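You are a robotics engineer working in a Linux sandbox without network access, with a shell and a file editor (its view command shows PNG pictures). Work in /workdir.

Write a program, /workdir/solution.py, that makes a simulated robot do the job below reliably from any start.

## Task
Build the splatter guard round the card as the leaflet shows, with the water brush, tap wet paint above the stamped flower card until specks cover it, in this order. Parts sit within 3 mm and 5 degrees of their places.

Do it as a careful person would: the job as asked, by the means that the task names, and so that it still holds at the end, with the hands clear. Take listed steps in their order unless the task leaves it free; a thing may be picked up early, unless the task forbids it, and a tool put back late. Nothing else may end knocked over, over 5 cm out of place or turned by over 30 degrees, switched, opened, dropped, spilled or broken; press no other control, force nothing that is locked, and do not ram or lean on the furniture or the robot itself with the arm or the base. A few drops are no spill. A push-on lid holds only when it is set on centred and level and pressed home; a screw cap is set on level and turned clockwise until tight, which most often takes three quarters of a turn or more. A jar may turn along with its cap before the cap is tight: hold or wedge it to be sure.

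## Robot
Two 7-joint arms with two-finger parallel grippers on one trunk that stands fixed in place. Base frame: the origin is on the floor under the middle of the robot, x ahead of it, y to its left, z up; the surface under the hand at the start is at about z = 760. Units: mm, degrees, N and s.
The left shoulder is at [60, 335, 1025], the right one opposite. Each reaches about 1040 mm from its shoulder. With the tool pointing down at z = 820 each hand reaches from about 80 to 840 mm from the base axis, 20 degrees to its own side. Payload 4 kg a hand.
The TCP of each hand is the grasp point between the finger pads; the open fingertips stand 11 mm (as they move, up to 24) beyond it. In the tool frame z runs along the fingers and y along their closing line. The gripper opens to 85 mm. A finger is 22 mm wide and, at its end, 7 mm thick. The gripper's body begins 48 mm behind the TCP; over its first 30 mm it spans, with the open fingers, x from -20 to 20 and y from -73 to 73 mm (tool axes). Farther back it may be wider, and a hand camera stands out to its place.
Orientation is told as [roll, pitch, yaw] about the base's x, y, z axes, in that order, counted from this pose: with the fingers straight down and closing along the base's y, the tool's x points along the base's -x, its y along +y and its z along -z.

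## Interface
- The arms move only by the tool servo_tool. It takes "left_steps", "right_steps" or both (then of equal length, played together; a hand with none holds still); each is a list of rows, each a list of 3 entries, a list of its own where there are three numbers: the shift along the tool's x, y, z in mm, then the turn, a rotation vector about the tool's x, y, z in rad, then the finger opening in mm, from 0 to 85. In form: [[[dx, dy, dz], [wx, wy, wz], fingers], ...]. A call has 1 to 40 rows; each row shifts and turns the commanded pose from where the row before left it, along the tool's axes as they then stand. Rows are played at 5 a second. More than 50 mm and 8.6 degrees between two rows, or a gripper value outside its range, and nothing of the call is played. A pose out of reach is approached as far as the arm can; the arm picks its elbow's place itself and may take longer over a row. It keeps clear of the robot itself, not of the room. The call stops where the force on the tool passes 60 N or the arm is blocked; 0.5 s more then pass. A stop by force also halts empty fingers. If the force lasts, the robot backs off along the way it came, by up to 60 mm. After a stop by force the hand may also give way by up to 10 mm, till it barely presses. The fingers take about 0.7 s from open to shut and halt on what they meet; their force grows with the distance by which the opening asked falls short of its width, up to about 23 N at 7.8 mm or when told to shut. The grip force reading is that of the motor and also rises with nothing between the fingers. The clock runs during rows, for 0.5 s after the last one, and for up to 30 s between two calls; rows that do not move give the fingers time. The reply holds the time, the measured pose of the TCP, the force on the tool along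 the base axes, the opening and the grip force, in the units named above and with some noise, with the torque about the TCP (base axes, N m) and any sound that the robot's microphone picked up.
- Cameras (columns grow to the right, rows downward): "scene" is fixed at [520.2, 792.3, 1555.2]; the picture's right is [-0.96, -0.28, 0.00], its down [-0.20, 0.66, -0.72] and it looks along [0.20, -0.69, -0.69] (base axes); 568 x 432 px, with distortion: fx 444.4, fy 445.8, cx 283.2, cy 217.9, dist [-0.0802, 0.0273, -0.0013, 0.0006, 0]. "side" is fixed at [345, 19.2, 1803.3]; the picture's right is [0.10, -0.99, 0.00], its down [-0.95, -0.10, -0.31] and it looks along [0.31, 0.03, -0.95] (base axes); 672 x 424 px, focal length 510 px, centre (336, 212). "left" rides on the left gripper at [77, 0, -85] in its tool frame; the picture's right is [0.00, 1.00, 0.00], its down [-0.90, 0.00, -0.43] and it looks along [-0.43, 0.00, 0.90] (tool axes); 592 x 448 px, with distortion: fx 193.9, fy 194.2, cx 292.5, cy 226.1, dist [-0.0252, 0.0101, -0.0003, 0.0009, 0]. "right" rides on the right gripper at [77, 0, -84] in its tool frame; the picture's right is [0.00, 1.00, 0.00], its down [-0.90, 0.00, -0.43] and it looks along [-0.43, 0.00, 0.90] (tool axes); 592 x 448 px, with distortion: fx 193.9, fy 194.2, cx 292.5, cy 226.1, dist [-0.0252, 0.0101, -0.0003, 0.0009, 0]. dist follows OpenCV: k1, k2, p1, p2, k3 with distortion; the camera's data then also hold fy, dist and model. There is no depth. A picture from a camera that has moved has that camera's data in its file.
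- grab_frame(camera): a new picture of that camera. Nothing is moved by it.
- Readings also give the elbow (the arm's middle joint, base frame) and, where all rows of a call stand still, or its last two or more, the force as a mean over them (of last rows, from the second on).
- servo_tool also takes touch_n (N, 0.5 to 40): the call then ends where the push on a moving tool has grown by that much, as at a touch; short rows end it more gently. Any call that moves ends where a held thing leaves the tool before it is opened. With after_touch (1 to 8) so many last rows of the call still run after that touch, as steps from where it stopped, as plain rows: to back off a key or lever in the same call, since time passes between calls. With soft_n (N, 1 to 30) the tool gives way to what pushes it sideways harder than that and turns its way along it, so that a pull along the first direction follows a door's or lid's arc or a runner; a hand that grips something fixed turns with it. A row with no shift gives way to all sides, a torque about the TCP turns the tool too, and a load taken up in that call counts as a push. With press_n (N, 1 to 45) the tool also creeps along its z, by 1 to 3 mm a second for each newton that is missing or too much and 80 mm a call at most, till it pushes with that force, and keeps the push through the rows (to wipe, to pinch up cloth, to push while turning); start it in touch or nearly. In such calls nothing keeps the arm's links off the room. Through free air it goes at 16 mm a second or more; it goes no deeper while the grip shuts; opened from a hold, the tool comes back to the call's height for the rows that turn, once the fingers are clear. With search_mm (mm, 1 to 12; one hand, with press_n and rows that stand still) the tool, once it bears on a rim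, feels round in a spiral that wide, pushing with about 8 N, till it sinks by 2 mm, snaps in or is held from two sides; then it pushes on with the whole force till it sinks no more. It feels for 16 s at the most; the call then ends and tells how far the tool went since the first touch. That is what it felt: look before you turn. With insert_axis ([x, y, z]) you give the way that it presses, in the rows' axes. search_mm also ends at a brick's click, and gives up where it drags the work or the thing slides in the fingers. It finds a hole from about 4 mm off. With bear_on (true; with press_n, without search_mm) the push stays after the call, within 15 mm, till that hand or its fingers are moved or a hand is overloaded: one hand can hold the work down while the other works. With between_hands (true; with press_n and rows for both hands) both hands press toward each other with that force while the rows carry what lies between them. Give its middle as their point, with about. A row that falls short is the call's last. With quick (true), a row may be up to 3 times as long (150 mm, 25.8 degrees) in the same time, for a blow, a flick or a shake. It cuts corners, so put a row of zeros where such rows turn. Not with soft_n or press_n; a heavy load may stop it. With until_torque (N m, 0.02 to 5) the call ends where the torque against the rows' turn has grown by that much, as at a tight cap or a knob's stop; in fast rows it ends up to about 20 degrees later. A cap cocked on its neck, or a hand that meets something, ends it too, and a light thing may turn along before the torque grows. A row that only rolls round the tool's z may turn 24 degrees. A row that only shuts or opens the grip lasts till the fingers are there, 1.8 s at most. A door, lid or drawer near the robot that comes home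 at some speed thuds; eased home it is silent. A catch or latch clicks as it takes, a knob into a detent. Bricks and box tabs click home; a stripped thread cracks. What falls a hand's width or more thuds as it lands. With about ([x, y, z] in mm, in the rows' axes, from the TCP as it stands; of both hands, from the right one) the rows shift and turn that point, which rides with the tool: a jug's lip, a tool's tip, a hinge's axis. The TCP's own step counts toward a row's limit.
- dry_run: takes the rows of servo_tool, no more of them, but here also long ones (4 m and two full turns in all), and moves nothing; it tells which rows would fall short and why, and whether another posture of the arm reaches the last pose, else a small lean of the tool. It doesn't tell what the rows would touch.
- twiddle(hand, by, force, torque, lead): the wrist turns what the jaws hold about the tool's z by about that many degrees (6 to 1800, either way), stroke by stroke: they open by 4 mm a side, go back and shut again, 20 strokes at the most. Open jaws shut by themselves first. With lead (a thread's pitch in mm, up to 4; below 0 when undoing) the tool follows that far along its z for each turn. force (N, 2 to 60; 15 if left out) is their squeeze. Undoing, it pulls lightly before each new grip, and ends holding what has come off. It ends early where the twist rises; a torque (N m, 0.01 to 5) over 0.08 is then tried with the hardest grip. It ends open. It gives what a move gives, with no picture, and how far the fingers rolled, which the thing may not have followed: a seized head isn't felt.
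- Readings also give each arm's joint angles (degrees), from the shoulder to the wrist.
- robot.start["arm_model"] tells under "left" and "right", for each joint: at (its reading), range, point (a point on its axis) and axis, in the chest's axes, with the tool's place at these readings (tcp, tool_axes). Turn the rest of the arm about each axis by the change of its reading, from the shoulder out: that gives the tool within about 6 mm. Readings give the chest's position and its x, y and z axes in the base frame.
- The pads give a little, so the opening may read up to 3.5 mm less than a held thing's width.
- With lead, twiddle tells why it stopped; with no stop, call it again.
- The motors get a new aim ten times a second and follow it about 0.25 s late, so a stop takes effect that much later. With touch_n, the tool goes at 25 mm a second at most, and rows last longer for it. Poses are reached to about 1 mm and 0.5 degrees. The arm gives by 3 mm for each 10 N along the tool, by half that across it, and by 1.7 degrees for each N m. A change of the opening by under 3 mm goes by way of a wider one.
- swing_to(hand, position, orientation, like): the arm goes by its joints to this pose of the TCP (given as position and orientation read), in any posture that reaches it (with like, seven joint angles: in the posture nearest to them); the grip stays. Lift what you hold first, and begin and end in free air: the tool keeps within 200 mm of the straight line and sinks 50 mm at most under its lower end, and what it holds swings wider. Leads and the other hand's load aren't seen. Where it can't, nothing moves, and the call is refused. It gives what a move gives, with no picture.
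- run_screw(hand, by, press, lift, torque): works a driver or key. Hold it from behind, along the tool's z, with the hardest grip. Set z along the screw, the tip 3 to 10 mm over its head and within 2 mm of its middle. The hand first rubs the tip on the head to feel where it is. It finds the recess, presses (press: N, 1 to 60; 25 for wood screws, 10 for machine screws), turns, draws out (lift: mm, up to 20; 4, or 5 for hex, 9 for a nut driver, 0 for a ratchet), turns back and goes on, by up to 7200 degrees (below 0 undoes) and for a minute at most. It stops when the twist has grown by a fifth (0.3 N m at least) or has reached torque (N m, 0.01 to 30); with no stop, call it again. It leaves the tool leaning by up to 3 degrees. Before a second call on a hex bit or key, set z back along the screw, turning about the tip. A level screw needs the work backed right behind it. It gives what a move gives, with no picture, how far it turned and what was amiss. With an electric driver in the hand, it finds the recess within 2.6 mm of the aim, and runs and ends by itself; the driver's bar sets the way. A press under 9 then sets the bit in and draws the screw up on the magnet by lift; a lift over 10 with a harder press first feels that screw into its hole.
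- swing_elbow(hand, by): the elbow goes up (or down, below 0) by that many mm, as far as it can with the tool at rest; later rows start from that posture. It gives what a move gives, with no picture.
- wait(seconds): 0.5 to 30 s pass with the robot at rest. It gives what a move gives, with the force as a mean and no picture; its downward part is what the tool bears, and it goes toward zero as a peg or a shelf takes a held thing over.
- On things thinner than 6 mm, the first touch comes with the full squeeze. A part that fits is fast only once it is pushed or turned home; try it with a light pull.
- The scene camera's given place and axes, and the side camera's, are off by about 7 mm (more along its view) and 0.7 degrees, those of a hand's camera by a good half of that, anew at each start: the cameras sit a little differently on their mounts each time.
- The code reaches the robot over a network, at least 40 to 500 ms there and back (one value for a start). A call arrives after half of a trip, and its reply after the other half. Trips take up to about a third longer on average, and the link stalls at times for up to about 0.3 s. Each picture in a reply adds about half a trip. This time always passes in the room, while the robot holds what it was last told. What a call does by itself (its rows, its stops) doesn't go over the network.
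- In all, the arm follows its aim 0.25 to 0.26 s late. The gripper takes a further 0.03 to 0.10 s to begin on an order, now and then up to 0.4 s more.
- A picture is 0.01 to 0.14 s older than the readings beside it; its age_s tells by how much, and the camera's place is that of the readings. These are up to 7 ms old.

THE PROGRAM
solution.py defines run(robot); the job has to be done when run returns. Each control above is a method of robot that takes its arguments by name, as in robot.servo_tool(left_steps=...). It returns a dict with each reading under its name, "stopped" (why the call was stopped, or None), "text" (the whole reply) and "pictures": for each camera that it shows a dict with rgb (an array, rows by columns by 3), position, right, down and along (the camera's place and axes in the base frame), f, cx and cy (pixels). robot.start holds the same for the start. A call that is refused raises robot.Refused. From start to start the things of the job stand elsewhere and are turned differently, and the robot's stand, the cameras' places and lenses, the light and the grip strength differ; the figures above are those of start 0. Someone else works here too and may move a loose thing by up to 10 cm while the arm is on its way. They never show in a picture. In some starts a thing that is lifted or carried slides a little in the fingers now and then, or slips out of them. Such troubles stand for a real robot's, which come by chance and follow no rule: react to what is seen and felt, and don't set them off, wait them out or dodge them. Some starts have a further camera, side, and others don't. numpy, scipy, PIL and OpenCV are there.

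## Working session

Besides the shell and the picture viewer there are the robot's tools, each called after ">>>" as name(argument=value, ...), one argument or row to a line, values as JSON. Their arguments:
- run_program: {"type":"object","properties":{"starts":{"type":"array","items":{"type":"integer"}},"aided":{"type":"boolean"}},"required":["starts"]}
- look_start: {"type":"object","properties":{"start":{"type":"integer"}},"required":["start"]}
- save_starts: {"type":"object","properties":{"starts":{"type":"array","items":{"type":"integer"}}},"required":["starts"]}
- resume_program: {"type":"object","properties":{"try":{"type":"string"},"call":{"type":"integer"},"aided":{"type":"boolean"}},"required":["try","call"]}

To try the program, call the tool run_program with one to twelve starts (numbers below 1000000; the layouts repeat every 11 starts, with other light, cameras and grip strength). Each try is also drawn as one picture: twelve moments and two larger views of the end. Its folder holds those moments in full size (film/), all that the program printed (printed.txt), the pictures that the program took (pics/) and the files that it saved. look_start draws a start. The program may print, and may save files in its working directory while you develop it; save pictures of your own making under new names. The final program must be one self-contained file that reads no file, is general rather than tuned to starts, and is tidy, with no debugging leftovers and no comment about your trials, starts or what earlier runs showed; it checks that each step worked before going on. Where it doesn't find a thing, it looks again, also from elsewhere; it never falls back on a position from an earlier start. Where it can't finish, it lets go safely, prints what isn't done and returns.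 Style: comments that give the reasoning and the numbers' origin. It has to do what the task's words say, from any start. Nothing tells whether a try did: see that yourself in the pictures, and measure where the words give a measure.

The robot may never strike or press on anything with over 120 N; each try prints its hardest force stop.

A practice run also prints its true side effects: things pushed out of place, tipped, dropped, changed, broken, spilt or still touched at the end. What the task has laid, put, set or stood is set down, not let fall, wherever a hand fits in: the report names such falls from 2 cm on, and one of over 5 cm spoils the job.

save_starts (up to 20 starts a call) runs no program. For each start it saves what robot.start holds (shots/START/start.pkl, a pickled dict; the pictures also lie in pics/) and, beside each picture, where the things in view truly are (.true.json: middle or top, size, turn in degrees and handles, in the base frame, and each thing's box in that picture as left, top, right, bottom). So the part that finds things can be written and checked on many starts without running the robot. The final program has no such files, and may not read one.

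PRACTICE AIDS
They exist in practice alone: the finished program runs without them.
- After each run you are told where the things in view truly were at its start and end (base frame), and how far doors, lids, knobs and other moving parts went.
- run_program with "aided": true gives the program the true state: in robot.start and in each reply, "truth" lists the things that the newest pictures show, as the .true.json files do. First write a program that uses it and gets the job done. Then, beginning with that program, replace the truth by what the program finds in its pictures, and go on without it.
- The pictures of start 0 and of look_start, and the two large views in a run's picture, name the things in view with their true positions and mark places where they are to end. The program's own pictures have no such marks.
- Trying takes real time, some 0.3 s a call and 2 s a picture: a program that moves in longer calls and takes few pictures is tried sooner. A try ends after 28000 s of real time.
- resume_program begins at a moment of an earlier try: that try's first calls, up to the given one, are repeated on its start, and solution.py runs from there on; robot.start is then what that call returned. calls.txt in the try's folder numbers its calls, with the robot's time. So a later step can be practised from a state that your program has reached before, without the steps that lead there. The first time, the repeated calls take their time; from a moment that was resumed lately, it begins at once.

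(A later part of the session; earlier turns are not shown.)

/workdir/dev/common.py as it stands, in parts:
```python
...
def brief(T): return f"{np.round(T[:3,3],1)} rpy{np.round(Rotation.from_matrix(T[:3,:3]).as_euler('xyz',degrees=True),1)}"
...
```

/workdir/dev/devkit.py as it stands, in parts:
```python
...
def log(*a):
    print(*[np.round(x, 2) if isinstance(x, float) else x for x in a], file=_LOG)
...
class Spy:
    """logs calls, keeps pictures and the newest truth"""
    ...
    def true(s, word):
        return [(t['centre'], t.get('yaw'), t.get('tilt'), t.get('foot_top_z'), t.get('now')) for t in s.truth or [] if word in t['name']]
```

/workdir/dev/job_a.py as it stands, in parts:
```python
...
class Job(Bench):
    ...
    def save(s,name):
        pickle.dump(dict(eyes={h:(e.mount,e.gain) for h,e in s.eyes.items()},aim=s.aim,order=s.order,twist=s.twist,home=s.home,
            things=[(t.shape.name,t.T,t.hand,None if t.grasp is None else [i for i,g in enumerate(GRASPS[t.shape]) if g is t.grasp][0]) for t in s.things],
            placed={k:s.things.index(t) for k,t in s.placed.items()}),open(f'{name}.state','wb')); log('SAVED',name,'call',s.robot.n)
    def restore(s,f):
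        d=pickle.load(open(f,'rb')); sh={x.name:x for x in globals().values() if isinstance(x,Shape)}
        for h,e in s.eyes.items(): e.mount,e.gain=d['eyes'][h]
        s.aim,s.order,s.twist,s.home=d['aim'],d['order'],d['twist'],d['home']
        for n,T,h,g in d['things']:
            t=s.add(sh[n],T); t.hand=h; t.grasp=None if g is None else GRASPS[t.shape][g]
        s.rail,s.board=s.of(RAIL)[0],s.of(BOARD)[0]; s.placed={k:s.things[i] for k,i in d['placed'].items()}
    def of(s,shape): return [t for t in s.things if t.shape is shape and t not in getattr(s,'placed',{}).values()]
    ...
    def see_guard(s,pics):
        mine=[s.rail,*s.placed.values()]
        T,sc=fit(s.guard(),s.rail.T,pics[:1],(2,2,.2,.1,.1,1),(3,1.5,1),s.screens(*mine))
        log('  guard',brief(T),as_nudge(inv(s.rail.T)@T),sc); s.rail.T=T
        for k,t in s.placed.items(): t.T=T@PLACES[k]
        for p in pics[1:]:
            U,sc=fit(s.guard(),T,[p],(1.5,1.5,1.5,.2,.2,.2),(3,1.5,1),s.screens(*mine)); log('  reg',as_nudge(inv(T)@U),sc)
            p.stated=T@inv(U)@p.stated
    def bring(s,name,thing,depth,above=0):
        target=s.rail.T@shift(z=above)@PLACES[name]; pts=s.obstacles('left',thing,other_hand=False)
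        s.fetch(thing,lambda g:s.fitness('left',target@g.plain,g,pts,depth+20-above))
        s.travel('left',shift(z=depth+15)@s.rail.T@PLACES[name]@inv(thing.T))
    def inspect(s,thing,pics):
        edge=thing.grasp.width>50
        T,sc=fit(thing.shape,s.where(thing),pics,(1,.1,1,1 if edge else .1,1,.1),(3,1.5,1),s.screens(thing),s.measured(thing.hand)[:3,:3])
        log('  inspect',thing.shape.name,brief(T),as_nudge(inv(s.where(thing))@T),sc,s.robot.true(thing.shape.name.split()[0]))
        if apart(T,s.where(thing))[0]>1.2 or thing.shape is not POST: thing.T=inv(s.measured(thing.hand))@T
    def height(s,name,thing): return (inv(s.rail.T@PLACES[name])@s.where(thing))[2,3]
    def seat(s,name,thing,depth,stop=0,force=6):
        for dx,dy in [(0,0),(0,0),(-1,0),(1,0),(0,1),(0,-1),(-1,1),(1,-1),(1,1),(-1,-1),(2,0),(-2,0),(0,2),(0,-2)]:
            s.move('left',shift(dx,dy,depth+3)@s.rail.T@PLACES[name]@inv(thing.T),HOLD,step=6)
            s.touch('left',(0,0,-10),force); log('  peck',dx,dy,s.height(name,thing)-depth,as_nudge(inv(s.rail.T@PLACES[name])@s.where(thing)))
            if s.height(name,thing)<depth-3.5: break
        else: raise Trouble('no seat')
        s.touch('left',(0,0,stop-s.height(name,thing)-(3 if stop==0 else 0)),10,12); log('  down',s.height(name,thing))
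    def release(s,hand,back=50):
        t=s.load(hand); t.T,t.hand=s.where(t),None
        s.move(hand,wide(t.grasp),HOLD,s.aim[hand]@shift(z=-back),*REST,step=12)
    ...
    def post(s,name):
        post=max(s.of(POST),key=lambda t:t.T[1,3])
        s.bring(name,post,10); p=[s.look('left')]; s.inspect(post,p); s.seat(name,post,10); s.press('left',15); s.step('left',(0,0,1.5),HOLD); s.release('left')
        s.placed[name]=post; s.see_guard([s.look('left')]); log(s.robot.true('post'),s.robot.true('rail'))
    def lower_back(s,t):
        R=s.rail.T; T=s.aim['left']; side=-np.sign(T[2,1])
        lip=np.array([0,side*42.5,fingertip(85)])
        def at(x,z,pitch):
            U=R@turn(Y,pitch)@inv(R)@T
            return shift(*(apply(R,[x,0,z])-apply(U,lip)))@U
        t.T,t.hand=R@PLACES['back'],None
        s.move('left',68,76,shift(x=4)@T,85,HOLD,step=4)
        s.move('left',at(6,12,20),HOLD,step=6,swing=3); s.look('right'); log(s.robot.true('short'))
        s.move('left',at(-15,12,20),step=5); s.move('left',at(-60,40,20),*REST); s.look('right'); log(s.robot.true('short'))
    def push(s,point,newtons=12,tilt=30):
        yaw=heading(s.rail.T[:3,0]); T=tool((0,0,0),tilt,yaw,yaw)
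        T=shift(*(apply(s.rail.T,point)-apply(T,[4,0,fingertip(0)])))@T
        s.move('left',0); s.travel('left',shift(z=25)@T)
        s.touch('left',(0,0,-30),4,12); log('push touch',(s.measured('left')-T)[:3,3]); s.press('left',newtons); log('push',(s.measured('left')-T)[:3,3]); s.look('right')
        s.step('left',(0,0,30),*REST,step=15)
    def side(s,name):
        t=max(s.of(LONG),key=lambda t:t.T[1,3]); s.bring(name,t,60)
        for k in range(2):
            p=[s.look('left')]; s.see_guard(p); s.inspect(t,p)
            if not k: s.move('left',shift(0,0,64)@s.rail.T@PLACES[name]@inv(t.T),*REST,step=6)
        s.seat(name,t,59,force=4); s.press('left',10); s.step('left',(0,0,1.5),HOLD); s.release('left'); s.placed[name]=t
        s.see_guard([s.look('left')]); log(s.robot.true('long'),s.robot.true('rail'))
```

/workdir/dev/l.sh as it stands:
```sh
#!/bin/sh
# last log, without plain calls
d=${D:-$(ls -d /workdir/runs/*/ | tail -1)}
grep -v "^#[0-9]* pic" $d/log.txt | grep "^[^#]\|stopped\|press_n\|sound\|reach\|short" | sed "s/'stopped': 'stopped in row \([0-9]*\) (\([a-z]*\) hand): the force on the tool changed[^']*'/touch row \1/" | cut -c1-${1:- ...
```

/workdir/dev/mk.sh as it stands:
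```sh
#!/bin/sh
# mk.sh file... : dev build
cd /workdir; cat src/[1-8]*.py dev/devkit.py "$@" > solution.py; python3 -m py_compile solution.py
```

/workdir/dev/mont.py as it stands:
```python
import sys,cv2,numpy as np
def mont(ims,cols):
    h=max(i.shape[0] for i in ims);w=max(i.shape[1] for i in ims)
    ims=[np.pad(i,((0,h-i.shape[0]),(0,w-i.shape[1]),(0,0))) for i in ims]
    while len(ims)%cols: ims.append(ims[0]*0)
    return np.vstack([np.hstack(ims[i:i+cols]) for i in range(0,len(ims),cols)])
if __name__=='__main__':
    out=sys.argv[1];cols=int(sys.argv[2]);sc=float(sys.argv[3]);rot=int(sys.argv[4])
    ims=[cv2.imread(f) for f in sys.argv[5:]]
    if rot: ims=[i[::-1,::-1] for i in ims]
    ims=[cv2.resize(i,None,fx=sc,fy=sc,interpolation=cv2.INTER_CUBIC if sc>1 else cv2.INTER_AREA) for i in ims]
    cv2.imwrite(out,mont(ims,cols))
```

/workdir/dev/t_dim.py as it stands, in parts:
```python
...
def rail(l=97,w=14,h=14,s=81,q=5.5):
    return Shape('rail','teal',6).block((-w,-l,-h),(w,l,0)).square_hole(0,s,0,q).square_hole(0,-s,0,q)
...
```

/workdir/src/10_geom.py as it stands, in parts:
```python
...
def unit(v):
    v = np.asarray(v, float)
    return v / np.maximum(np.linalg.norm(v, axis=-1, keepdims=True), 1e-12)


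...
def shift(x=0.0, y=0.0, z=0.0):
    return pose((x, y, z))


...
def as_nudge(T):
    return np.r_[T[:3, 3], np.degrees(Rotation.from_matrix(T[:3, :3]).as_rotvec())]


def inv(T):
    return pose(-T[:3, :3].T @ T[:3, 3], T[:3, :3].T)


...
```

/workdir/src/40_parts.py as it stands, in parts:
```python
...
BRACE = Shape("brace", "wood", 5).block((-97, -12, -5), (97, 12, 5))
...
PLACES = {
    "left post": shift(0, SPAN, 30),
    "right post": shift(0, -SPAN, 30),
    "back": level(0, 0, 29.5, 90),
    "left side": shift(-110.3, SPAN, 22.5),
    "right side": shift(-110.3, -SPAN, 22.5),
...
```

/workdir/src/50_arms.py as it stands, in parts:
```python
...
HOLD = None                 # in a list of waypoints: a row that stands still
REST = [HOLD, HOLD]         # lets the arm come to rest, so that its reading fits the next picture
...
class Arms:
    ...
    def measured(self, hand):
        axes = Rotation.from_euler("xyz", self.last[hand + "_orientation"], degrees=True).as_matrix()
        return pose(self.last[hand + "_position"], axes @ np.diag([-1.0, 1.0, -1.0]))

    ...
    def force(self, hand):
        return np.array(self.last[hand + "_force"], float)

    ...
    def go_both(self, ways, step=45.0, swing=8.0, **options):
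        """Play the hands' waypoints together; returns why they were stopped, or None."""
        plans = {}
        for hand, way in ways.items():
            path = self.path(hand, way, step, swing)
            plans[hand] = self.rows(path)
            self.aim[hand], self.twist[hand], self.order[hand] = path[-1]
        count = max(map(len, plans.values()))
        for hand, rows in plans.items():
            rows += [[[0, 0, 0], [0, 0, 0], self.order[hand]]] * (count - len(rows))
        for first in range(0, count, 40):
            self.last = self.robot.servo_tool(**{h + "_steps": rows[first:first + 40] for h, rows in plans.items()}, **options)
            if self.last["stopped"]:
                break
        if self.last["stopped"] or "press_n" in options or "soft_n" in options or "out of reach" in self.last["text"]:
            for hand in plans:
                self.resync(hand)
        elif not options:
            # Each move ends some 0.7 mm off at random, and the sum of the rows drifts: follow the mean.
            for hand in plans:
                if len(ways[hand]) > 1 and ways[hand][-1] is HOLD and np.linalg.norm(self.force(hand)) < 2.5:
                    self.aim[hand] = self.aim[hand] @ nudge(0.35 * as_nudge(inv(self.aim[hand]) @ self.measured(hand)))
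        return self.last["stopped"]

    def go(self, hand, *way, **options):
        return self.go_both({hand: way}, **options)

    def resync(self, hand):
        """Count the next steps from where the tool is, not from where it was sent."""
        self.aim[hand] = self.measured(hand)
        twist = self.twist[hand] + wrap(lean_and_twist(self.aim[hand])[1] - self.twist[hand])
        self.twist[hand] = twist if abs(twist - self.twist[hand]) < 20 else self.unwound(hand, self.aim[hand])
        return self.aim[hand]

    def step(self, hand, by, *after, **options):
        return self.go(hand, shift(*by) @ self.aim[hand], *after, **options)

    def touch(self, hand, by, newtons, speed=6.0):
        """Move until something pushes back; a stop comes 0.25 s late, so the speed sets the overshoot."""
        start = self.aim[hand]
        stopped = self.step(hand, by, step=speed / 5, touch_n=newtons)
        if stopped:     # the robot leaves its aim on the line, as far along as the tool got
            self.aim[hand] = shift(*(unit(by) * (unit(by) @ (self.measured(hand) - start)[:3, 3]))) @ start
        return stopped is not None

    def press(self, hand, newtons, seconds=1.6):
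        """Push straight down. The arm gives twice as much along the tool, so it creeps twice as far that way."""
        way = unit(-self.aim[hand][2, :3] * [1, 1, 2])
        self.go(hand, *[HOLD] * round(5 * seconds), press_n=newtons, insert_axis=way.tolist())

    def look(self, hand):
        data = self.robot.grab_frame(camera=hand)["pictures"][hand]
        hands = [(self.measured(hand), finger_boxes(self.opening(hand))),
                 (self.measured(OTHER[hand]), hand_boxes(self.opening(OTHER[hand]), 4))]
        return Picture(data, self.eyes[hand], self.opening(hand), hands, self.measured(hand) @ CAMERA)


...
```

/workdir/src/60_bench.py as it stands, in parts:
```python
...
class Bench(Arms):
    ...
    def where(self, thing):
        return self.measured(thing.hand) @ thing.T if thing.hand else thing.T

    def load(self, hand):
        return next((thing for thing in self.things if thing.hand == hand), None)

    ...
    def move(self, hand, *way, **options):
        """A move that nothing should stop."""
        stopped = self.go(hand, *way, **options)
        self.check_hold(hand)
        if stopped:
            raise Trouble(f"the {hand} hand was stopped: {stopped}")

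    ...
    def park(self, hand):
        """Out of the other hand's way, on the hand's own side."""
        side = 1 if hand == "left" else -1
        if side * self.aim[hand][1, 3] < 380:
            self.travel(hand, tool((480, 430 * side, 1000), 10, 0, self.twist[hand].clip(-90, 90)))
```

>>> resume_program(
  try="013_start0",
  call=75,
  aided=true,
)

```text
start 0: the program crashed; ended at 151 s after 14 calls; force stops 0; side effects: none; picture: runs/015_start0/film.png
truly, at the start (base frame, mm): grooved post middle [617.0, -103.0, 812.0], turned -90.0 degrees; long guard panel middle [691.0, 15.0, 805.0], turned 0.0 degrees; grooved post middle [618.0, -248.0, 801.0], turned -38.0 degrees; long guard panel middle [691.0, -23.0, 805.0], turned 0.0 degrees; short guard panel middle [687.0, -61.0, 798.0], turned 0.0 degrees; wooden guard brace middle [687.0, -150.0, 774.0], turned 0.0 degrees; wooden tapping rod middle [687.0, -186.0, 786.0], turned -90.0 degrees; water brush middle [710.0, 116.0, 770.0], turned 90.0 degrees; stamped flower card middle [743.0, 278.0, 763.0], its own corners [[635.0, 322.0, 763.0], [636.0, 233.0, 763.0], [852.0, 235.0, 763.0], [851.0, 323.0, 763.0]], 100% lying open; water brush head middle [640.0, 116.0, 770.0], turned 90.0 degrees; small project board middle [687.0, -85.0, 773.0], turned -90.0 degrees; cutting mat middle [801.0, 350.0, 761.0], turned -90.0 degrees; sponge middle [845.0, -325.0, 776.0]
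truly, at the end (base frame, mm): grooved post middle [876.0, 359.0, 808.0], turned 0.0 degrees; long guard panel middle [691.0, 15.0, 805.0], turned 0.0 degrees; grooved post middle [876.0, 198.0, 808.0], turned 0.0 degrees; long guard panel middle [691.0, -23.0, 805.0], turned 0.0 degrees; short guard panel middle [876.0, 278.0, 806.0], turned -90.0 degrees; wooden guard brace middle [687.0, -150.0, 774.0], turned 0.0 degrees; wooden tapping rod middle [687.0, -186.0, 786.0], turned -90.0 degrees; water brush middle [710.0, 116.0, 770.0], turned 90.0 degrees; stamped flower card middle [743.0, 278.0, 763.0], its own corners [[635.0, 322.0, 763.0], [636.0, 233.0, 763.0], [852.0, 235.0, 763.0], [851.0, 323.0, 763.0]], 100% lying open; green guard rail middle [876.0, 279.0, 770.0], turned -90.0 degrees; cutting mat middle [801.0, 350.0, 761.0], turned -90.0 degrees; splatter guard leaflet middle [984.0, 360.0, 902.0], turned -90.0 degrees; brush cover middle [956.0, 94.0, 771.0], turned 20.0 degrees; water brush head middle [640.0, 116.0, 770.0], turned 90.0 degrees; rinse jar middle [900.0, -50.0, 801.0], turned -90.0 degrees; porcelain palette middle [720.0, 535.0, 771.0], turned -55.0 degrees
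truly, parts that move: water brush tuft turns from 0 (shut) to 65 (open) degrees: 0 at the start, 0 to 0 on the way, 0 at the end
Traceback (most recent call last):
  File "solution.py", line 1231, in run
    j.seat(name,t,60,32,4); j.lower_back(t); j.placed[name]=t; j.push([0,0,59]); log(j.robot.true('short'),j.robot.true('rail')); j.save('e')
                                                               ~~~~~~^^^^^^^^^^
  File "solution.py", line 1216, in push
    s.move('left',0); s.travel('left',shift(z=25)@T)
                      ~~~~~~~~^^^^^^^^^^^^^^^^^^^^^^
  File "solution.py", line 981, in travel
    self.move(hand, *self.route(hand, goal), *([] if opening is None else [opening]), *REST)
                     ~~~~~~~~~~^^^^^^^^^^^^
  File "solution.py", line 970, in route
    raise Trouble(f"the {hand} hand has no clear way")
<run_path>.Trouble: the left hand has no clear way
```

```bash
cd /workdir; dev/l.sh; rm -f view/a.png; python3 dev/mont.py view/a.png 4 0.7 0 $(ls runs/015_start0/pics/*.png | tail -11)
```

```text
  guard [876.8 278.5 776.7] rpy[ 0.1 -0.  -0.1] [ 0.55  0.3  -0.3   0.08 -0.05 -0.17] 0.87
  reg [-0.66 -0.17  0.7  -0.01 -0.02  0.09] 0.82
  inspect short panel [875.  279.2 894.2] rpy[-0.7 -0.2 90.5] [ 0.41 -1.57 -0.11 -0.94 -0.01  0.31] 0.9 [([874.0, 279.0, 894.0], -90.0, 180, [865.0, 924.0], None)]
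  peck 0 0 -7.27 [ 1.51 -0.67 52.73 -0.1  -0.38  0.12]
  down 33.33
[([876.0, 278.0, 819.0], -90.0, 179, [789.0, 850.0], None)]
[([876.0, 278.0, 806.0], -90.0, 180, [777.0, 836.0], None)]
```

View /workdir/view/a.png

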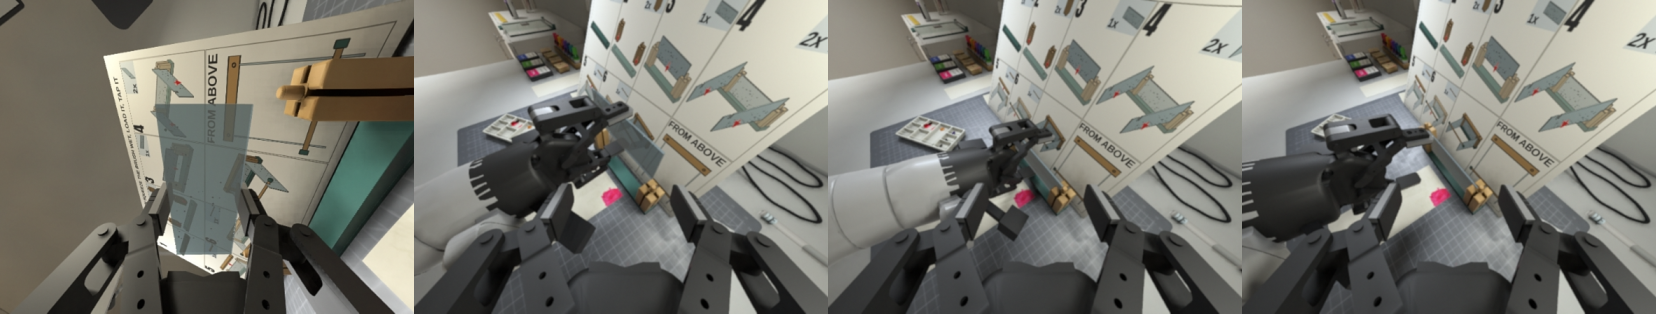

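```bash
cd /workdir; cat > dev/main_a.py <<'E'
def run(robot):
    j=Job(Spy(robot)); j.restore('/workdir/runs/013_start0/d.state'); t=j.load('left'); name='back'
    j.move('right',j.aim['right']@shift(z=-80)); j.park('right')
    p=[j.look('left')]; j.see_guard(p); j.inspect(t,p)
    j.move('left',shift(0,0,77)@j.rail.T@PLACES[name]@inv(t.T),*REST,step=6)
    p=[j.look('left')]; j.see_guard(p); j.inspect(t,p)
    j.touch('left',(0,0,-14),2)
    j.seat(name,t,60,32,4); j.lower_back(t); j.placed[name]=t; j.push([0,0,59]); log(j.robot.true('short'),j.robot.true('rail')); j.save('e')
    j.side('left side'); j.side('right side'); j.save('f')
E
sed -i "s/s.look('right'); log(s.robot.true('short'))/pass/; s/; s.look('right')$/; s.look('left')/" dev/job_a.py
dev/mk.sh dev/job_a.py dev/main_a.py
```

```text
(no output)
```

>>> resume_program(
  try="013_start0",
  call=75,
  aided=true,
)

```text
start 0: the program ran to its end; ended at 235 s after 60 calls; force stops 0; side effects: none; picture: runs/016_start0/film.png
truly, at the start (base frame, mm): grooved post middle [617.0, -103.0, 812.0], turned -90.0 degrees; long guard panel middle [691.0, 15.0, 805.0], turned 0.0 degrees; grooved post middle [618.0, -248.0, 801.0], turned -38.0 degrees; long guard panel middle [691.0, -23.0, 805.0], turned 0.0 degrees; short guard panel middle [687.0, -61.0, 798.0], turned 0.0 degrees; wooden guard brace middle [687.0, -150.0, 774.0], turned 0.0 degrees; wooden tapping rod middle [687.0, -186.0, 786.0], turned -90.0 degrees; water brush middle [710.0, 116.0, 770.0], turned 90.0 degrees; stamped flower card middle [743.0, 278.0, 763.0], its own corners [[635.0, 322.0, 763.0], [636.0, 233.0, 763.0], [852.0, 235.0, 763.0], [851.0, 323.0, 763.0]], 100% lying open; water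 brush head middle [640.0, 116.0, 770.0], turned 90.0 degrees; small project board middle [687.0, -85.0, 773.0], turned -90.0 degrees; cutting mat middle [801.0, 350.0, 761.0], turned -90.0 degrees; sponge middle [845.0, -325.0, 776.0]
truly, at the end (base frame, mm): grooved post middle [880.0, 359.0, 808.0], turned -1.0 degrees; long guard panel middle [769.0, 360.0, 807.0], turned 0.0 degrees; grooved post middle [877.0, 199.0, 808.0], turned -1.0 degrees; long guard panel middle [767.0, 200.0, 807.0], turned -1.0 degrees; short guard panel middle [879.0, 279.0, 806.0], turned -91.0 degrees; wooden guard brace middle [687.0, -150.0, 774.0], turned 0.0 degrees; wooden tapping rod middle [687.0, -186.0, 786.0], turned -90.0 degrees; water brush middle [710.0, 116.0, 770.0], turned 90.0 degrees; stamped flower card middle [744.0, 278.0, 763.0], its own corners [[635.0, 321.0, 763.0], [636.0, 233.0, 763.0], [852.0, 235.0, 763.0], [851.0, 323.0, 763.0]], 100% lying open; water brush head middle [640.0, 116.0, 770.0], turned 90.0 degrees; green guard rail middle [878.0, 279.0, 770.0], turned -91.0 degrees; cutting mat middle [801.0, 350.0, 761.0], turned -90.0 degrees; brush cover middle [956.0, 94.0, 771.0], turned 20.0 degrees; splatter guard leaflet middle [984.0, 360.0, 902.0], turned -90.0 degrees; rinse jar middle [900.0, -50.0, 801.0], turned -90.0 degrees; small project board middle [687.0, -85.0, 773.0], turned -90.0 degrees
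truly, parts that move: water brush tuft turns from 0 (shut) to 65 (open) degrees: 0 at the start, 0 to 0 on the way, 0 at the end
```

```bash
cd /workdir; dev/l.sh 300; rm -f view/a.png; python3 dev/mont.py view/a.png 4 0.7 0 $(ls runs/016_start0/pics/*.png | tail -8)
```

```text
  guard [876.9 278.3 776.7] rpy[ 0.1 -0.1 -0.1] [ 0.67  0.17 -0.3   0.06 -0.06 -0.21] 0.88
  inspect short panel [875.3 278.5 894.3] rpy[-0.2 -0.2 90.5] [ 0.43 -1.63 -0.06 -0.36  0.02  0.32] 0.94 [([874.0, 278.0, 894.0], -90.0, 180, [865.0, 924.0], None)]
  guard [877.1 278.7 776.5] rpy[ 0.2 -0.1  0.1] [ 0.2   0.32 -0.17  0.04 -0.04  0.2 ] 0.81
  inspect short panel [876.5 278.4 883.6] rpy[-0.4 -0.2 90.1] [-0.   -0.03 -0.04 -0.18 -0.    0.04] 0.93 [([876.0, 278.0, 884.0], -90.0, 180, [854.0, 913.0], None)]
#8 t143.6  L9 [870.5, 279.8, 865.8] F[-0.3, 0.3, 0.7] w58.8 {'touch_n': 4} {touch row 7} 
  peck 0 0 -0.37 [ 1.79 -1.44 59.63  0.16 -0.24  0.  ]
#10 t147.0  L9 [869.2, 279.2, 865.9] F[0.0, -1.0, 2.7] w58.8 {'touch_n': 4} {touch row 9} 
  peck 0 0 -0.26 [ 1.2  -0.14 59.74  0.05 -0.44  0.  ]
  peck -1 0 -7.74 [ 1.18 -0.23 52.26 -0.04 -0.14  0.  ]
  down 30.96
#20 t168.7  L13 [859.8, 278.9, 854.7] F[0.3, -0.2, 0.2] w0.2 {'touch_n': 4} {touch row 13} 
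push touch [-1.59  0.42  0.17]
#21 t170.9  L8 [865.5, 279.2, 852.6] F[-0.5, 0.9, 10.3] w0.2 q[21, 63, 44, 56, -52, 44, 22] {'press_n': 12, 'insert_axis': [-0.28, 0.0, 0.96]}  
push [ 4.11  0.72 -1.93]
[([876.0, 279.0, 806.0], -90.0, 180, [777.0, 836.0], None)] [([876.0, 279.0, 770.0], -90.0, 0, [763.0, 777.0], None)]
SAVED e call 23
take left long panel [-0.2  0.  37.1] rpy[180. -25.   0.] 3
  refit long panel [691.1  14.8 805.4] rpy[-0.  0. -0.] moved [ 0.03 -0.23 -0.05  0.07 -0.   -0.03] score 0.96
  guard [876.3 279.  776.5] rpy[ 0.2 -0.1  0. ] [-0.85  0.36 -0.02  0.    0.01 -0.07] 0.7
  inspect long panel [766.  358.2 872.9] rpy[-0.2  0.1 -0.2] [-0.03  0.   -0.24 -0.    0.05  0.01] 0.8 [([766.0, 358.0, 873.0], 0.0, 0, [836.0, 910.0], None), ([691.0, -23.0, 805.0], 0.0, 0, [769.0, 842.0], None)]
  guard [876.1 278.6 776.4] rpy[ 0.2 -0.1  0.1] [-0.18 -0.4  -0.08  0.02  0.02  0.11] 0.69
  inspect long panel [765.4 359.5 862.1] rpy[-0.2  0.2 -0.2] [ 0.02 -0.01 -0.34  0.    0.02  0.  ] 0.86 [([766.0, 360.0, 863.0], 0.0, 0, [826.0, 900.0], None), ([691.0, -23.0, 805.0], 0.0, 0, [769.0, 842.0], None)]
  peck 0 0 -8.36 [-0.21  1.95 50.64  0.27 -0.07  0.2 ]
#39 t199.0  L23 [765.6, 360.3, 845.8] F[-0.7, -1.0, -0.1] w3.8 {'touch_n': 10} {touch row 22} 
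  down 9.74
#40 t201.2  L8 [769.4, 359.5, 843.1] F[-6.5, -0.8, 8.1] w3.8 q[17, 53, 39, 77, -52, 40, 38] {'press_n': 10, 'insert_axis': [-0.23, 0.0, 0.97]}  
  guard [876.5 279.  776.4] rpy[ 0.2 -0.1  0.5] [ 0.37  0.37 -0.03  0.01  0.    0.34] 0.43
[([769.0, 360.0, 807.0], 0.0, 4, [763.0, 851.0], None), ([691.0, -23.0, 805.0], 0.0, 0, [769.0, 842.0], None)] [([878.0, 279.0, 770.0], -91.0, 0, [763.0, 777.0], None)]
take left long panel [-0.2  0.  37.1] rpy[180. -25.   0.] 3
  refit long panel [691.  -23.3 805.3] rpy[-0. -0. -0.] moved [-0.14 -0.23 -0.06  0.   -0.01 -0.1 ] score 0.95
  guard [878.3 279.  776.3] rpy[ 0.2 -0.1 -0.3] [ 1.86 -0.03 -0.05 -0.   -0.05 -0.73] 0.48
  inspect long panel [763.8 198.8 870.5] rpy[0.1 0.1 0.6] [ 0.12 -0.06 -0.25  0.04  0.04  0.  ] 0.82 [([769.0, 360.0, 807.0], 0.0, 4, [763.0, 851.0], None), ([764.0, 199.0, 871.0], 1.0, 0, [835.0, 908.0], None)]
  guard [878.6 279.1 776.3] rpy[ 0.2 -0.1 -0.8] [ 0.3   0.12  0.02  0.    0.01 -0.54] 0.55
  inspect long panel [767.9 199.6 861.2] rpy[ 0.2  0.1 -0.2] [ 0.11 -0.05 -0.16  0.03  0.02  0.03] 0.83 [([769.0, 360.0, 807.0], 0.0, 4, [763.0, 851.0], None), ([768.0, 200.0, 862.0], 0.0, 0, [825.0, 899.0], None)]
  peck 0 0 -7.82 [ 0.56 -0.16 51.18 -0.03  0.3   0.08]
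#56 t228.1  L23 [766.5, 200.2, 842.8] F[-0.8, -0.8, 1.4] w3.0 {'touch_n': 10} {touch row 23} 
  down 8.29
#57 t230.3  L8 [767.6, 200.1, 842.5] F[-4.3, 1.0, 9.0] w3.0 q[33, 56, 44, 74, -48, 41, 20] {'press_n': 10, 'insert_axis': [-0.22, 0.0, 0.97]}  
  guard [878.8 279.2 776.5] rpy[ 0.2 -0.  -0.7] [0.16 0.1  0.19 0.06 0.05 0.12] 0.61
[([769.0, 360.0, 807.0], 0.0, 4, [763.0, 850.0], None), ([767.0, 200.0, 807.0], -1.0, 4, [763.0, 851.0], None)] [([878.0, 279.0, 770.0], -91.0, 0, [763.0, 777.0], None)]
SAVED f call 60
```

View /workdir/view/a.png

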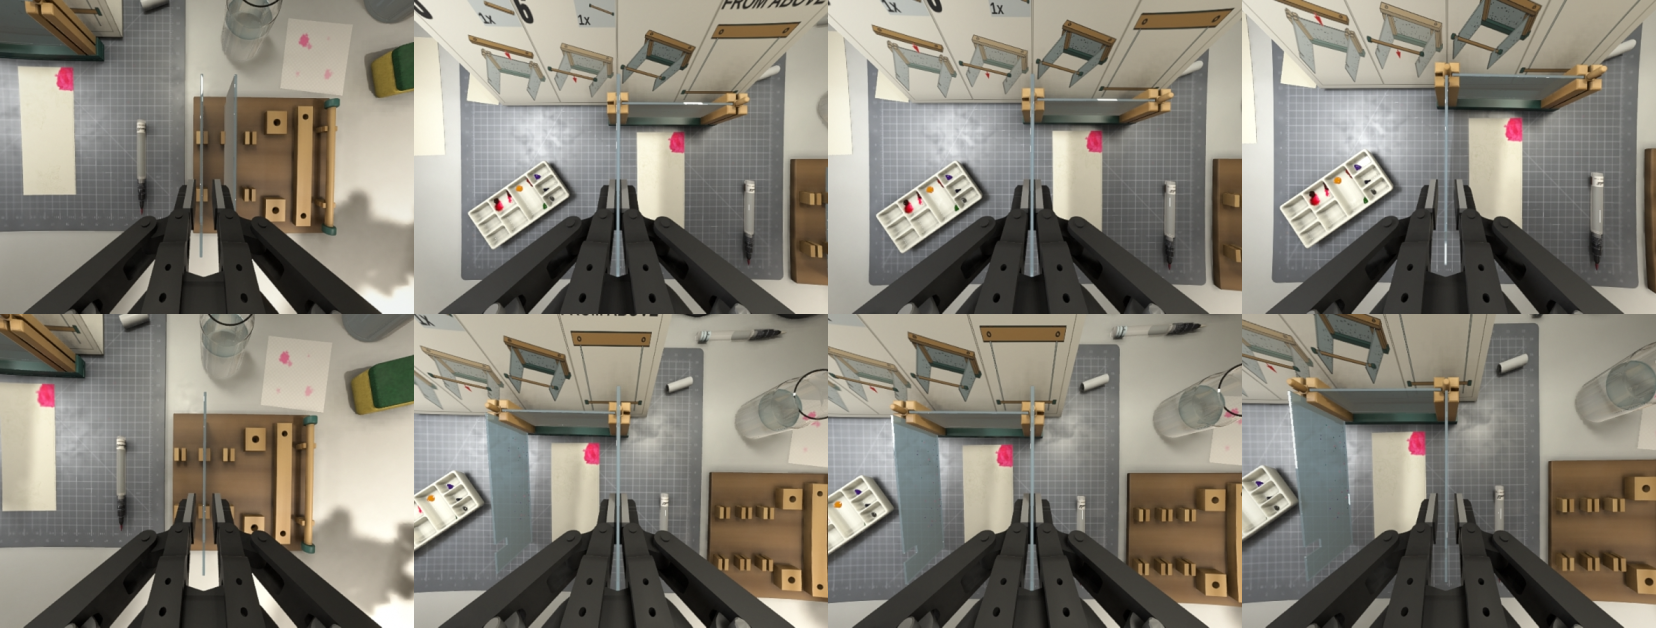

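```bash
cd /workdir; cat > dev/main_a.py <<'E'
def run(robot):
    j=Job(Spy(robot)); j.restore('/workdir/runs/008_start0/b.state'); j.resync('left')
    def tell(tag): j.look('right'); log(tag,j.robot.true('post')[:1],j.robot.true('rail'),brief(j.measured('left')),j.force('left'))
    j.step('left',(0,0,5),*REST,step=2); tell('unpressed pull')
    for f,k in ((10,.3),(20,.3),(10,1),(10,2),(40,.3)):
        j.touch('left',(0,0,-9),3); T=j.aim['left']; log(brief(j.measured('left')))
        j.go('left',*[HOLD]*12,press_n=f,insert_axis=unit(-T[2,:3]*[1,1,k]).tolist()); tell(('press',f,k))
        j.go('left',*REST); log('after',brief(j.measured('left')),j.force('left'))
        j.step('left',(0,0,6),*REST,step=2); tell('pull')
E
dev/mk.sh dev/job_a.py dev/main_a.py
```

```text
(no output)
```

>>> resume_program(
  try="008_start0",
  call=43,
  aided=true,
)

```text
start 0: the program ran to its end; ended at 107 s after 32 calls; force stops 0; side effects: guard post0 is still touched; picture: runs/017_start0/film.png
truly, at the start (base frame, mm): grooved post middle [617.0, -103.0, 812.0], turned -90.0 degrees; long guard panel middle [691.0, 15.0, 805.0], turned 0.0 degrees; grooved post middle [618.0, -248.0, 801.0], turned -38.0 degrees; long guard panel middle [691.0, -23.0, 805.0], turned 0.0 degrees; short guard panel middle [687.0, -61.0, 798.0], turned 0.0 degrees; wooden guard brace middle [687.0, -150.0, 774.0], turned 0.0 degrees; wooden tapping rod middle [687.0, -186.0, 786.0], turned -90.0 degrees; water brush middle [710.0, 116.0, 770.0], turned 90.0 degrees; stamped flower card middle [743.0, 278.0, 763.0], its own corners [[635.0, 322.0, 763.0], [636.0, 233.0, 763.0], [852.0, 235.0, 763.0], [851.0, 323.0, 763.0]], 100% lying open; water brush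 head middle [640.0, 116.0, 770.0], turned 90.0 degrees; small project board middle [687.0, -85.0, 773.0], turned -90.0 degrees; cutting mat middle [801.0, 350.0, 761.0], turned -90.0 degrees; sponge middle [845.0, -325.0, 776.0]
truly, at the end (base frame, mm): grooved post middle [865.0, 359.0, 815.0], turned 0.0 degrees; long guard panel middle [691.0, 15.0, 805.0], turned 0.0 degrees; grooved post middle [618.0, -248.0, 801.0], turned -38.0 degrees; long guard panel middle [691.0, -23.0, 805.0], turned 0.0 degrees; short guard panel middle [687.0, -61.0, 798.0], turned 0.0 degrees; wooden guard brace middle [687.0, -150.0, 774.0], turned 0.0 degrees; wooden tapping rod middle [687.0, -185.0, 786.0], turned -90.0 degrees; water brush middle [710.0, 116.0, 770.0], turned 90.0 degrees; stamped flower card middle [743.0, 278.0, 763.0], its own corners [[635.0, 322.0, 763.0], [635.0, 233.0, 763.0], [851.0, 235.0, 763.0], [851.0, 324.0, 763.0]], 100% lying open; cutting mat middle [800.0, 350.0, 761.0], turned -90.0 degrees; green guard rail middle [871.0, 280.0, 770.0], turned -88.0 degrees; splatter guard leaflet middle [984.0, 360.0, 902.0], turned -90.0 degrees; porcelain palette middle [720.0, 535.0, 771.0], turned -55.0 degrees; brush cover middle [955.0, 94.0, 771.0], turned 20.0 degrees; water brush head middle [640.0, 116.0, 770.0], turned 90.0 degrees; paper offcut middle [955.0, 605.0, 763.0], its own corners [[910.0, 641.0, 763.0], [902.0, 582.0, 763.0], [1001.0, 569.0, 763.0], [1009.0, 628.0, 763.0]], 100% lying open
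```

```bash
cd /workdir; dev/l.sh 300
```

```text
unpressed pull [([874.0, 359.0, 813.0], 1.0, 2, [771.0, 856.0], None)] [([875.0, 279.0, 770.0], -90.0, 0, [763.0, 777.0], None)] [872.2 359.4 829.1] rpy[178.4 -33.    1.6] [-0.6  1.1 -1.3]
#3 t71.2  L8 [872.6, 359.5, 824.6] F[-0.7, 0.1, 0.1] w28.0 {'touch_n': 3} {touch row 8} 
[872.6 359.5 824.6] rpy[178.3 -33.    1.7]
#4 t74.2  L12 [870.9, 359.9, 824.6] F[3.2, 0.1, 9.1] w28.0 q[8, 62, 28, 60, -48, 33, 31] {'press_n': 10, 'insert_axis': [-0.91, -0.04, 0.41]}  
('press', 10, 0.3) [([873.0, 359.0, 809.0], 1.0, 3, [767.0, 851.0], None)] [([875.0, 279.0, 770.0], -90.0, 0, [763.0, 777.0], None)] [870.9 359.9 824.6] rpy[178.4 -34.    1.5] [3.2 0.1 9.1]
after [870.9 359.9 824.6] rpy[178.4 -34.    1.5] [3.4 0.2 8.9]
pull [([872.0, 360.0, 809.0], 1.0, 2, [767.0, 851.0], None)] [([874.0, 279.0, 770.0], -89.0, 0, [763.0, 777.0], None)] [870.1 360.  824.5] rpy[178.2 -33.7   1.5] [4.  0.2 4.5]
#9 t78.7  L8 [870.0, 359.9, 824.6] F[1.1, 0.8, 1.4] w28.0 {'touch_n': 3} {touch row 4} 
[870.  359.9 824.6] rpy[178.3 -33.7   1.5]
#10 t81.7  L12 [865.7, 359.8, 824.6] F[8.9, 0.8, 16.6] w28.0 q[8, 60, 24, 65, -49, 28, 35] {'press_n': 20, 'insert_axis': [-0.91, -0.04, 0.41]}  
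('press', 20, 0.3) [([869.0, 359.0, 809.0], 1.0, 5, [767.0, 852.0], None)] [([873.0, 279.0, 771.0], -89.0, 4, [763.0, 779.0], None)] [865.7 359.8 824.6] rpy[178.6 -36.1   1.4] [ 8.9  0.8 16.6]
after [865.4 359.8 824.6] rpy[178.6 -36.    1.4] [ 8.7 -1.1 17.8]
pull [([867.0, 359.0, 809.0], 1.0, 5, [767.0, 852.0], None)] [([873.0, 279.0, 771.0], -89.0, 4, [763.0, 779.0], None)] [864.6 359.6 824.7] rpy[178.6 -35.7   1.4] [ 9.1  0.3 12. ]
#15 t86.0  L8 [864.7, 359.5, 825.0] F[1.8, -0.2, 1.4] w28.0 {'touch_n': 3} {touch row 4} 
[864.7 359.5 825. ] rpy[178.6 -35.8   1.4]
#16 t89.0  L12 [865.9, 359.5, 823.6] F[0.0, -0.7, 9.8] w28.0 q[8, 60, 24, 65, -48, 27, 35] {'press_n': 10, 'insert_axis': [-0.59, -0.02, 0.81]}  
('press', 10, 1) [([869.0, 359.0, 809.0], 1.0, 3, [767.0, 851.0], None)] [([873.0, 279.0, 770.0], -88.0, 0, [763.0, 777.0], None)] [865.9 359.5 823.6] rpy[178.7 -36.1   1.3] [ 0.  -0.7  9.8]
after [865.9 359.5 823.6] rpy[178.7 -36.2   1.3] [-1.  -0.8  9.5]
pull [([869.0, 359.0, 809.0], 1.0, 2, [767.0, 851.0], None)] [([873.0, 279.0, 770.0], -88.0, 0, [763.0, 777.0], None)] [866.  359.5 823.6] rpy[178.8 -35.9   1.3] [1.9 0.4 3.3]
#21 t93.8  L8 [865.4, 359.6, 824.0] F[1.9, -0.5, 0.3] w28.0 {'touch_n': 3} {touch row 5} 
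[865.4 359.6 824. ] rpy[178.7 -36.1   1.3]
#22 t96.8  L12 [867.6, 360.0, 822.6] F[-3.5, -0.5, 9.5] w28.0 q[8, 60, 24, 64, -47, 28, 34] {'press_n': 10, 'insert_axis': [-0.34, -0.01, 0.94]}  
('press', 10, 2) [([870.0, 360.0, 809.0], 1.0, 1, [767.0, 850.0], None)] [([872.0, 279.0, 770.0], -88.0, 0, [763.0, 777.0], None)] [867.6 360.  822.6] rpy[178.8 -35.8   1.3] [-3.5 -0.5  9.5]
after [867.7 360.1 822.6] rpy[178.8 -35.8   1.3] [-2.7 -1.   9.5]
pull [([870.0, 360.0, 809.0], 1.0, 1, [767.0, 850.0], None)] [([873.0, 279.0, 770.0], -88.0, 0, [763.0, 777.0], None)] [867.4 360.2 822.6] rpy[178.7 -36.    1.3] [ 0.5 -1.   4.3]
#27 t101.0  L8 [867.1, 360.2, 822.7] F[-1.1, 0.4, 1.2] w28.0 {'touch_n': 3} {touch row 3} 
[867.1 360.2 822.7] rpy[178.8 -35.8   1.3]
#28 t104.5  L12 [849.4, 359.7, 802.4] F[0.1, 0.0, 1.7] w28.0 q[3, 58, 11, 74, -50, 12, 46] {'press_n': 40, 'insert_axis': [-0.92, -0.03, 0.38]} {'stopped': 'stopped in row 12 (left hand): the arm was blocked (hand on something outsi', 'stops so far': '1'} 
('press', 40, 0.3) [([865.0, 360.0, 809.0], 0.0, 4, [767.0, 852.0], None)] [([871.0, 280.0, 770.0], -88.0, 0, [763.0, 777.0], None)] [849.4 359.7 802.4] rpy[179.4 -39.9   0.7] [0.1 0.  1.7]
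after [849.5 359.7 802.3] rpy[179.4 -39.9   0.7] [ 0.7 -0.3  2.6]
pull [([865.0, 359.0, 815.0], 0.0, 3, [773.0, 857.0], None)] [([871.0, 280.0, 770.0], -88.0, 0, [763.0, 777.0], None)] [849.1 359.3 808. ] rpy[179.3 -39.8   0.7] [-0.9 -0.6 -0.5]
```

```bash
cd /workdir; python3 - <<'E'
s=open('src/50_arms.py').read()
s=s[:s.index("    def press(self")]+s[s.index("    def look(self"):]
s=s.replace(''' or "press_n" in options or "soft_n" in options''','')
open('src/50_arms.py','w').write(s)
s=open('dev/job_a.py').read()
s=s.replace("def seat(s,name,thing,depth,stop=0,force=6):","def seat(s,name,thing,depth,stop=0,force=6,back=0):").replace("shift(dx,dy,depth+3)@s.rail.T","shift(dx-back,dy,depth+3)@s.rail.T").replace("0)),10,12)","0)),force,12)")
s=s.replace("s.seat(name,t,59,force=4); s.press('left',10); s.step('left',(0,0,1.5),HOLD); s.release('left')","s.seat(name,t,59,force=4,back=2.5,stop=3); s.step('left',(1.5,0,0)); s.touch('left',(0,0,-7),3); log(as_nudge(inv(s.rail.T@PLACES[name])@s.where(t))); s.release('left')")
s=s.replace("s.press('left',15); s.step('left',(0,0,1.5),HOLD); ","")
open('dev/job_a.py','w').write(s)
E
cat > dev/main_a.py <<'E'
def run(robot):
    j=Job(Spy(robot)); j.restore('/workdir/runs/016_start0/e.state')
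    j.side('left side'); j.side('right side'); j.save('f')
    t=j.of(BRACE)[0]; j.bring('top',t,13); j.park('right'); j.save('g')
    p=[j.look('left')]; j.see_guard(p); j.inspect(t,p)
E
dev/mk.sh dev/job_a.py dev/main_a.py
```

```text
(no output)
```

>>> resume_program(
  try="016_start0",
  call=98,
  aided=true,
)

```text
start 0: the program crashed; ended at 236 s after 40 calls; force stops 0; side effects: none; picture: runs/018_start0/film.png
truly, at the start (base frame, mm): grooved post middle [617.0, -103.0, 812.0], turned -90.0 degrees; long guard panel middle [691.0, 15.0, 805.0], turned 0.0 degrees; grooved post middle [618.0, -248.0, 801.0], turned -38.0 degrees; long guard panel middle [691.0, -23.0, 805.0], turned 0.0 degrees; short guard panel middle [687.0, -61.0, 798.0], turned 0.0 degrees; wooden guard brace middle [687.0, -150.0, 774.0], turned 0.0 degrees; wooden tapping rod middle [687.0, -186.0, 786.0], turned -90.0 degrees; water brush middle [710.0, 116.0, 770.0], turned 90.0 degrees; stamped flower card middle [743.0, 278.0, 763.0], its own corners [[635.0, 322.0, 763.0], [636.0, 233.0, 763.0], [852.0, 235.0, 763.0], [851.0, 323.0, 763.0]], 100% lying open; water brush head middle [640.0, 116.0, 770.0], turned 90.0 degrees; small project board middle [687.0, -85.0, 773.0], turned -90.0 degrees; cutting mat middle [801.0, 350.0, 761.0], turned -90.0 degrees; sponge middle [845.0, -325.0, 776.0]
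truly, at the end (base frame, mm): grooved post middle [876.0, 359.0, 808.0], turned -3.0 degrees; long guard panel middle [763.0, 359.0, 799.0], turned 0.0 degrees; grooved post middle [876.0, 198.0, 808.0], turned 2.0 degrees; long guard panel middle [765.0, 197.0, 799.0], turned 0.0 degrees; short guard panel middle [876.0, 279.0, 806.0], turned -90.0 degrees; wooden guard brace middle [687.0, -150.0, 774.0], turned 0.0 degrees; wooden tapping rod middle [687.0, -186.0, 786.0], turned -90.0 degrees; water brush middle [710.0, 116.0, 770.0], turned 90.0 degrees; stamped flower card middle [743.0, 278.0, 763.0], its own corners [[635.0, 321.0, 763.0], [636.0, 233.0, 763.0], [852.0, 235.0, 763.0], [851.0, 323.0, 763.0]], 100% lying open; water brush head middle [640.0, 116.0, 770.0], turned 90.0 degrees; green guard rail middle [876.0, 279.0, 770.0], turned -90.0 degrees; cutting mat middle [801.0, 350.0, 761.0], turned -90.0 degrees; brush cover middle [956.0, 94.0, 771.0], turned 20.0 degrees; splatter guard leaflet middle [984.0, 360.0, 902.0], turned -90.0 degrees; rinse jar middle [900.0, -50.0, 801.0], turned -90.0 degrees; small project board middle [687.0, -85.0, 773.0], turned -90.0 degrees
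truly, parts that move: water brush tuft turns from 0 (shut) to 65 (open) degrees: 0 at the start, 0 to 0 on the way, 0 at the end
Traceback (most recent call last):
  File "solution.py", line 1224, in run
    t=j.of(BRACE)[0]; j.bring('top',t,13); j.park('right'); j.save('g')
                      ~~~~~~~^^^^^^^^^^^^
  File "solution.py", line 1174, in bring
    s.fetch(thing,lambda g:s.fitness('left',target@g.plain,g,pts,depth+20-above))
    ~~~~~~~^^^^^^^^^^^^^^^^^^^^^^^^^^^^^^^^^^^^^^^^^^^^^^^^^^^^^^^^^^^^^^^^^^^^^^
  File "solution.py", line 1070, in fetch
    for hand, grasp in self.plan(thing, ends):
                       ~~~~~~~~~^^^^^^^^^^^^^
  File "solution.py", line 1037, in plan
    raise Trouble(f"no hand can get at the {thing.shape.name}")
<run_path>.Trouble: no hand can get at the brace
```

```bash
cd /workdir; dev/l.sh 300; rm -f view/a.png; python3 dev/mont.py view/a.png 3 0.9 0 $(ls runs/018_start0/pics/*.png | tail -6)
```

```text
take left long panel [-0.2  0.  37.1] rpy[180. -25.   0.] 3
  refit long panel [691.6  14.5 805.4] rpy[ 0.  -0.  -0.1] moved [ 0.54 -0.5  -0.04  0.1  -0.   -0.11] score 0.82
  guard [876.6 278.9 776.4] rpy[ 0.2 -0.1  0.1] [-0.49  0.21 -0.05  0.01 -0.   -0.03] 0.71
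  inspect long panel [764.9 358.  874.3] rpy[0.4 0.4 0.2] [-0.44  0.01 -0.53 -0.01  0.28  0.  ] 0.85 [([765.0, 358.0, 874.0], 0.0, 0, [837.0, 911.0], None), ([691.0, -23.0, 805.0], 0.0, 0, [769.0, 842.0], None)]
  guard [876.4 278.9 776.4] rpy[ 0.2 -0.1  0.1] [-0.23  0.02 -0.08  0.02 -0.01  0.08] 0.68
  inspect long panel [765. 359. 863.] rpy[ 0.1 -0.1  0.2] [-0.26  0.01 -0.43 -0.01  0.17 -0.01] 0.83 [([765.0, 359.0, 864.0], 0.0, 1, [826.0, 901.0], None), ([691.0, -23.0, 805.0], 0.0, 0, [769.0, 842.0], None)]
  peck 0 0 -7.31 [-2.63  1.78 51.69 -0.1   0.05  0.1 ]
  down 3.49
#18 t201.3  L6 [763.9, 359.3, 836.1] F[-0.1, 0.5, -0.2] w2.7 {'touch_n': 3} {touch row 6} 
[-2.49  0.82  0.19 -0.1   0.45  0.  ]
  guard [876.1 279.4 776.5] rpy[ 0.  -0.1  0.1] [-0.24  0.47  0.17 -0.15 -0.03 -0.02] 0.74
[([763.0, 359.0, 799.0], 0.0, 0, [763.0, 836.0], None), ([691.0, -23.0, 805.0], 0.0, 0, [769.0, 842.0], None)] [([876.0, 279.0, 770.0], -90.0, 0, [763.0, 777.0], None)]
take left long panel [-0.2  0.  37.1] rpy[180. -25.   0.] 3
  refit long panel [691.1 -23.3 805.3] rpy[-0.1 -0.  -0.1] moved [-0.08 -0.24 -0.06  0.   -0.01 -0.12] score 0.95
  guard [876.1 279.  776.7] rpy[ 0.1 -0.  -0. ] [-0.04 -0.36  0.17  0.04  0.11 -0.13] 0.76
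  inspect long panel [764.1 201.1 871.4] rpy[0.1 0.1 0.2] [-0.29 -0.1  -0.37  0.07  0.14  0.01] 0.77 [([763.0, 359.0, 799.0], 0.0, 0, [763.0, 836.0], None), ([764.0, 201.0, 872.0], 0.0, 0, [835.0, 908.0], None)]
  guard [875.5 279.  776.9] rpy[0.1 0.  0.2] [-0.55  0.03  0.18  0.05  0.07  0.24] 0.73
  inspect long panel [765.5 199.9 862.5] rpy[0.1 0.1 0.3] [ 0.05 -0.03 -0.22  0.02 -0.03  0.01] 0.83 [([763.0, 359.0, 799.0], 0.0, 0, [763.0, 836.0], None), ([766.0, 200.0, 863.0], 0.0, 0, [827.0, 900.0], None)]
  peck 0 0 -6.0 [-2.49 -0.67 53.   -0.03  0.01  0.09]
  down 2.0
#38 t233.7  L6 [766.4, 196.9, 836.6] F[-0.7, 0.7, 1.8] w2.9 {'touch_n': 3} {touch row 5} 
[-0.78 -1.78 -0.1  -0.03 -0.09  0.09]
  guard [875.2 278.2 777.3] rpy[0.3 0.3 0.4] [-0.38 -0.88  0.45  0.22  0.23  0.18] 0.69
[([763.0, 359.0, 799.0], 0.0, 0, [763.0, 836.0], None), ([765.0, 197.0, 799.0], 0.0, 0, [763.0, 836.0], None)] [([876.0, 279.0, 770.0], -90.0, 0, [763.0, 777.0], None)]
SAVED f call 40
```

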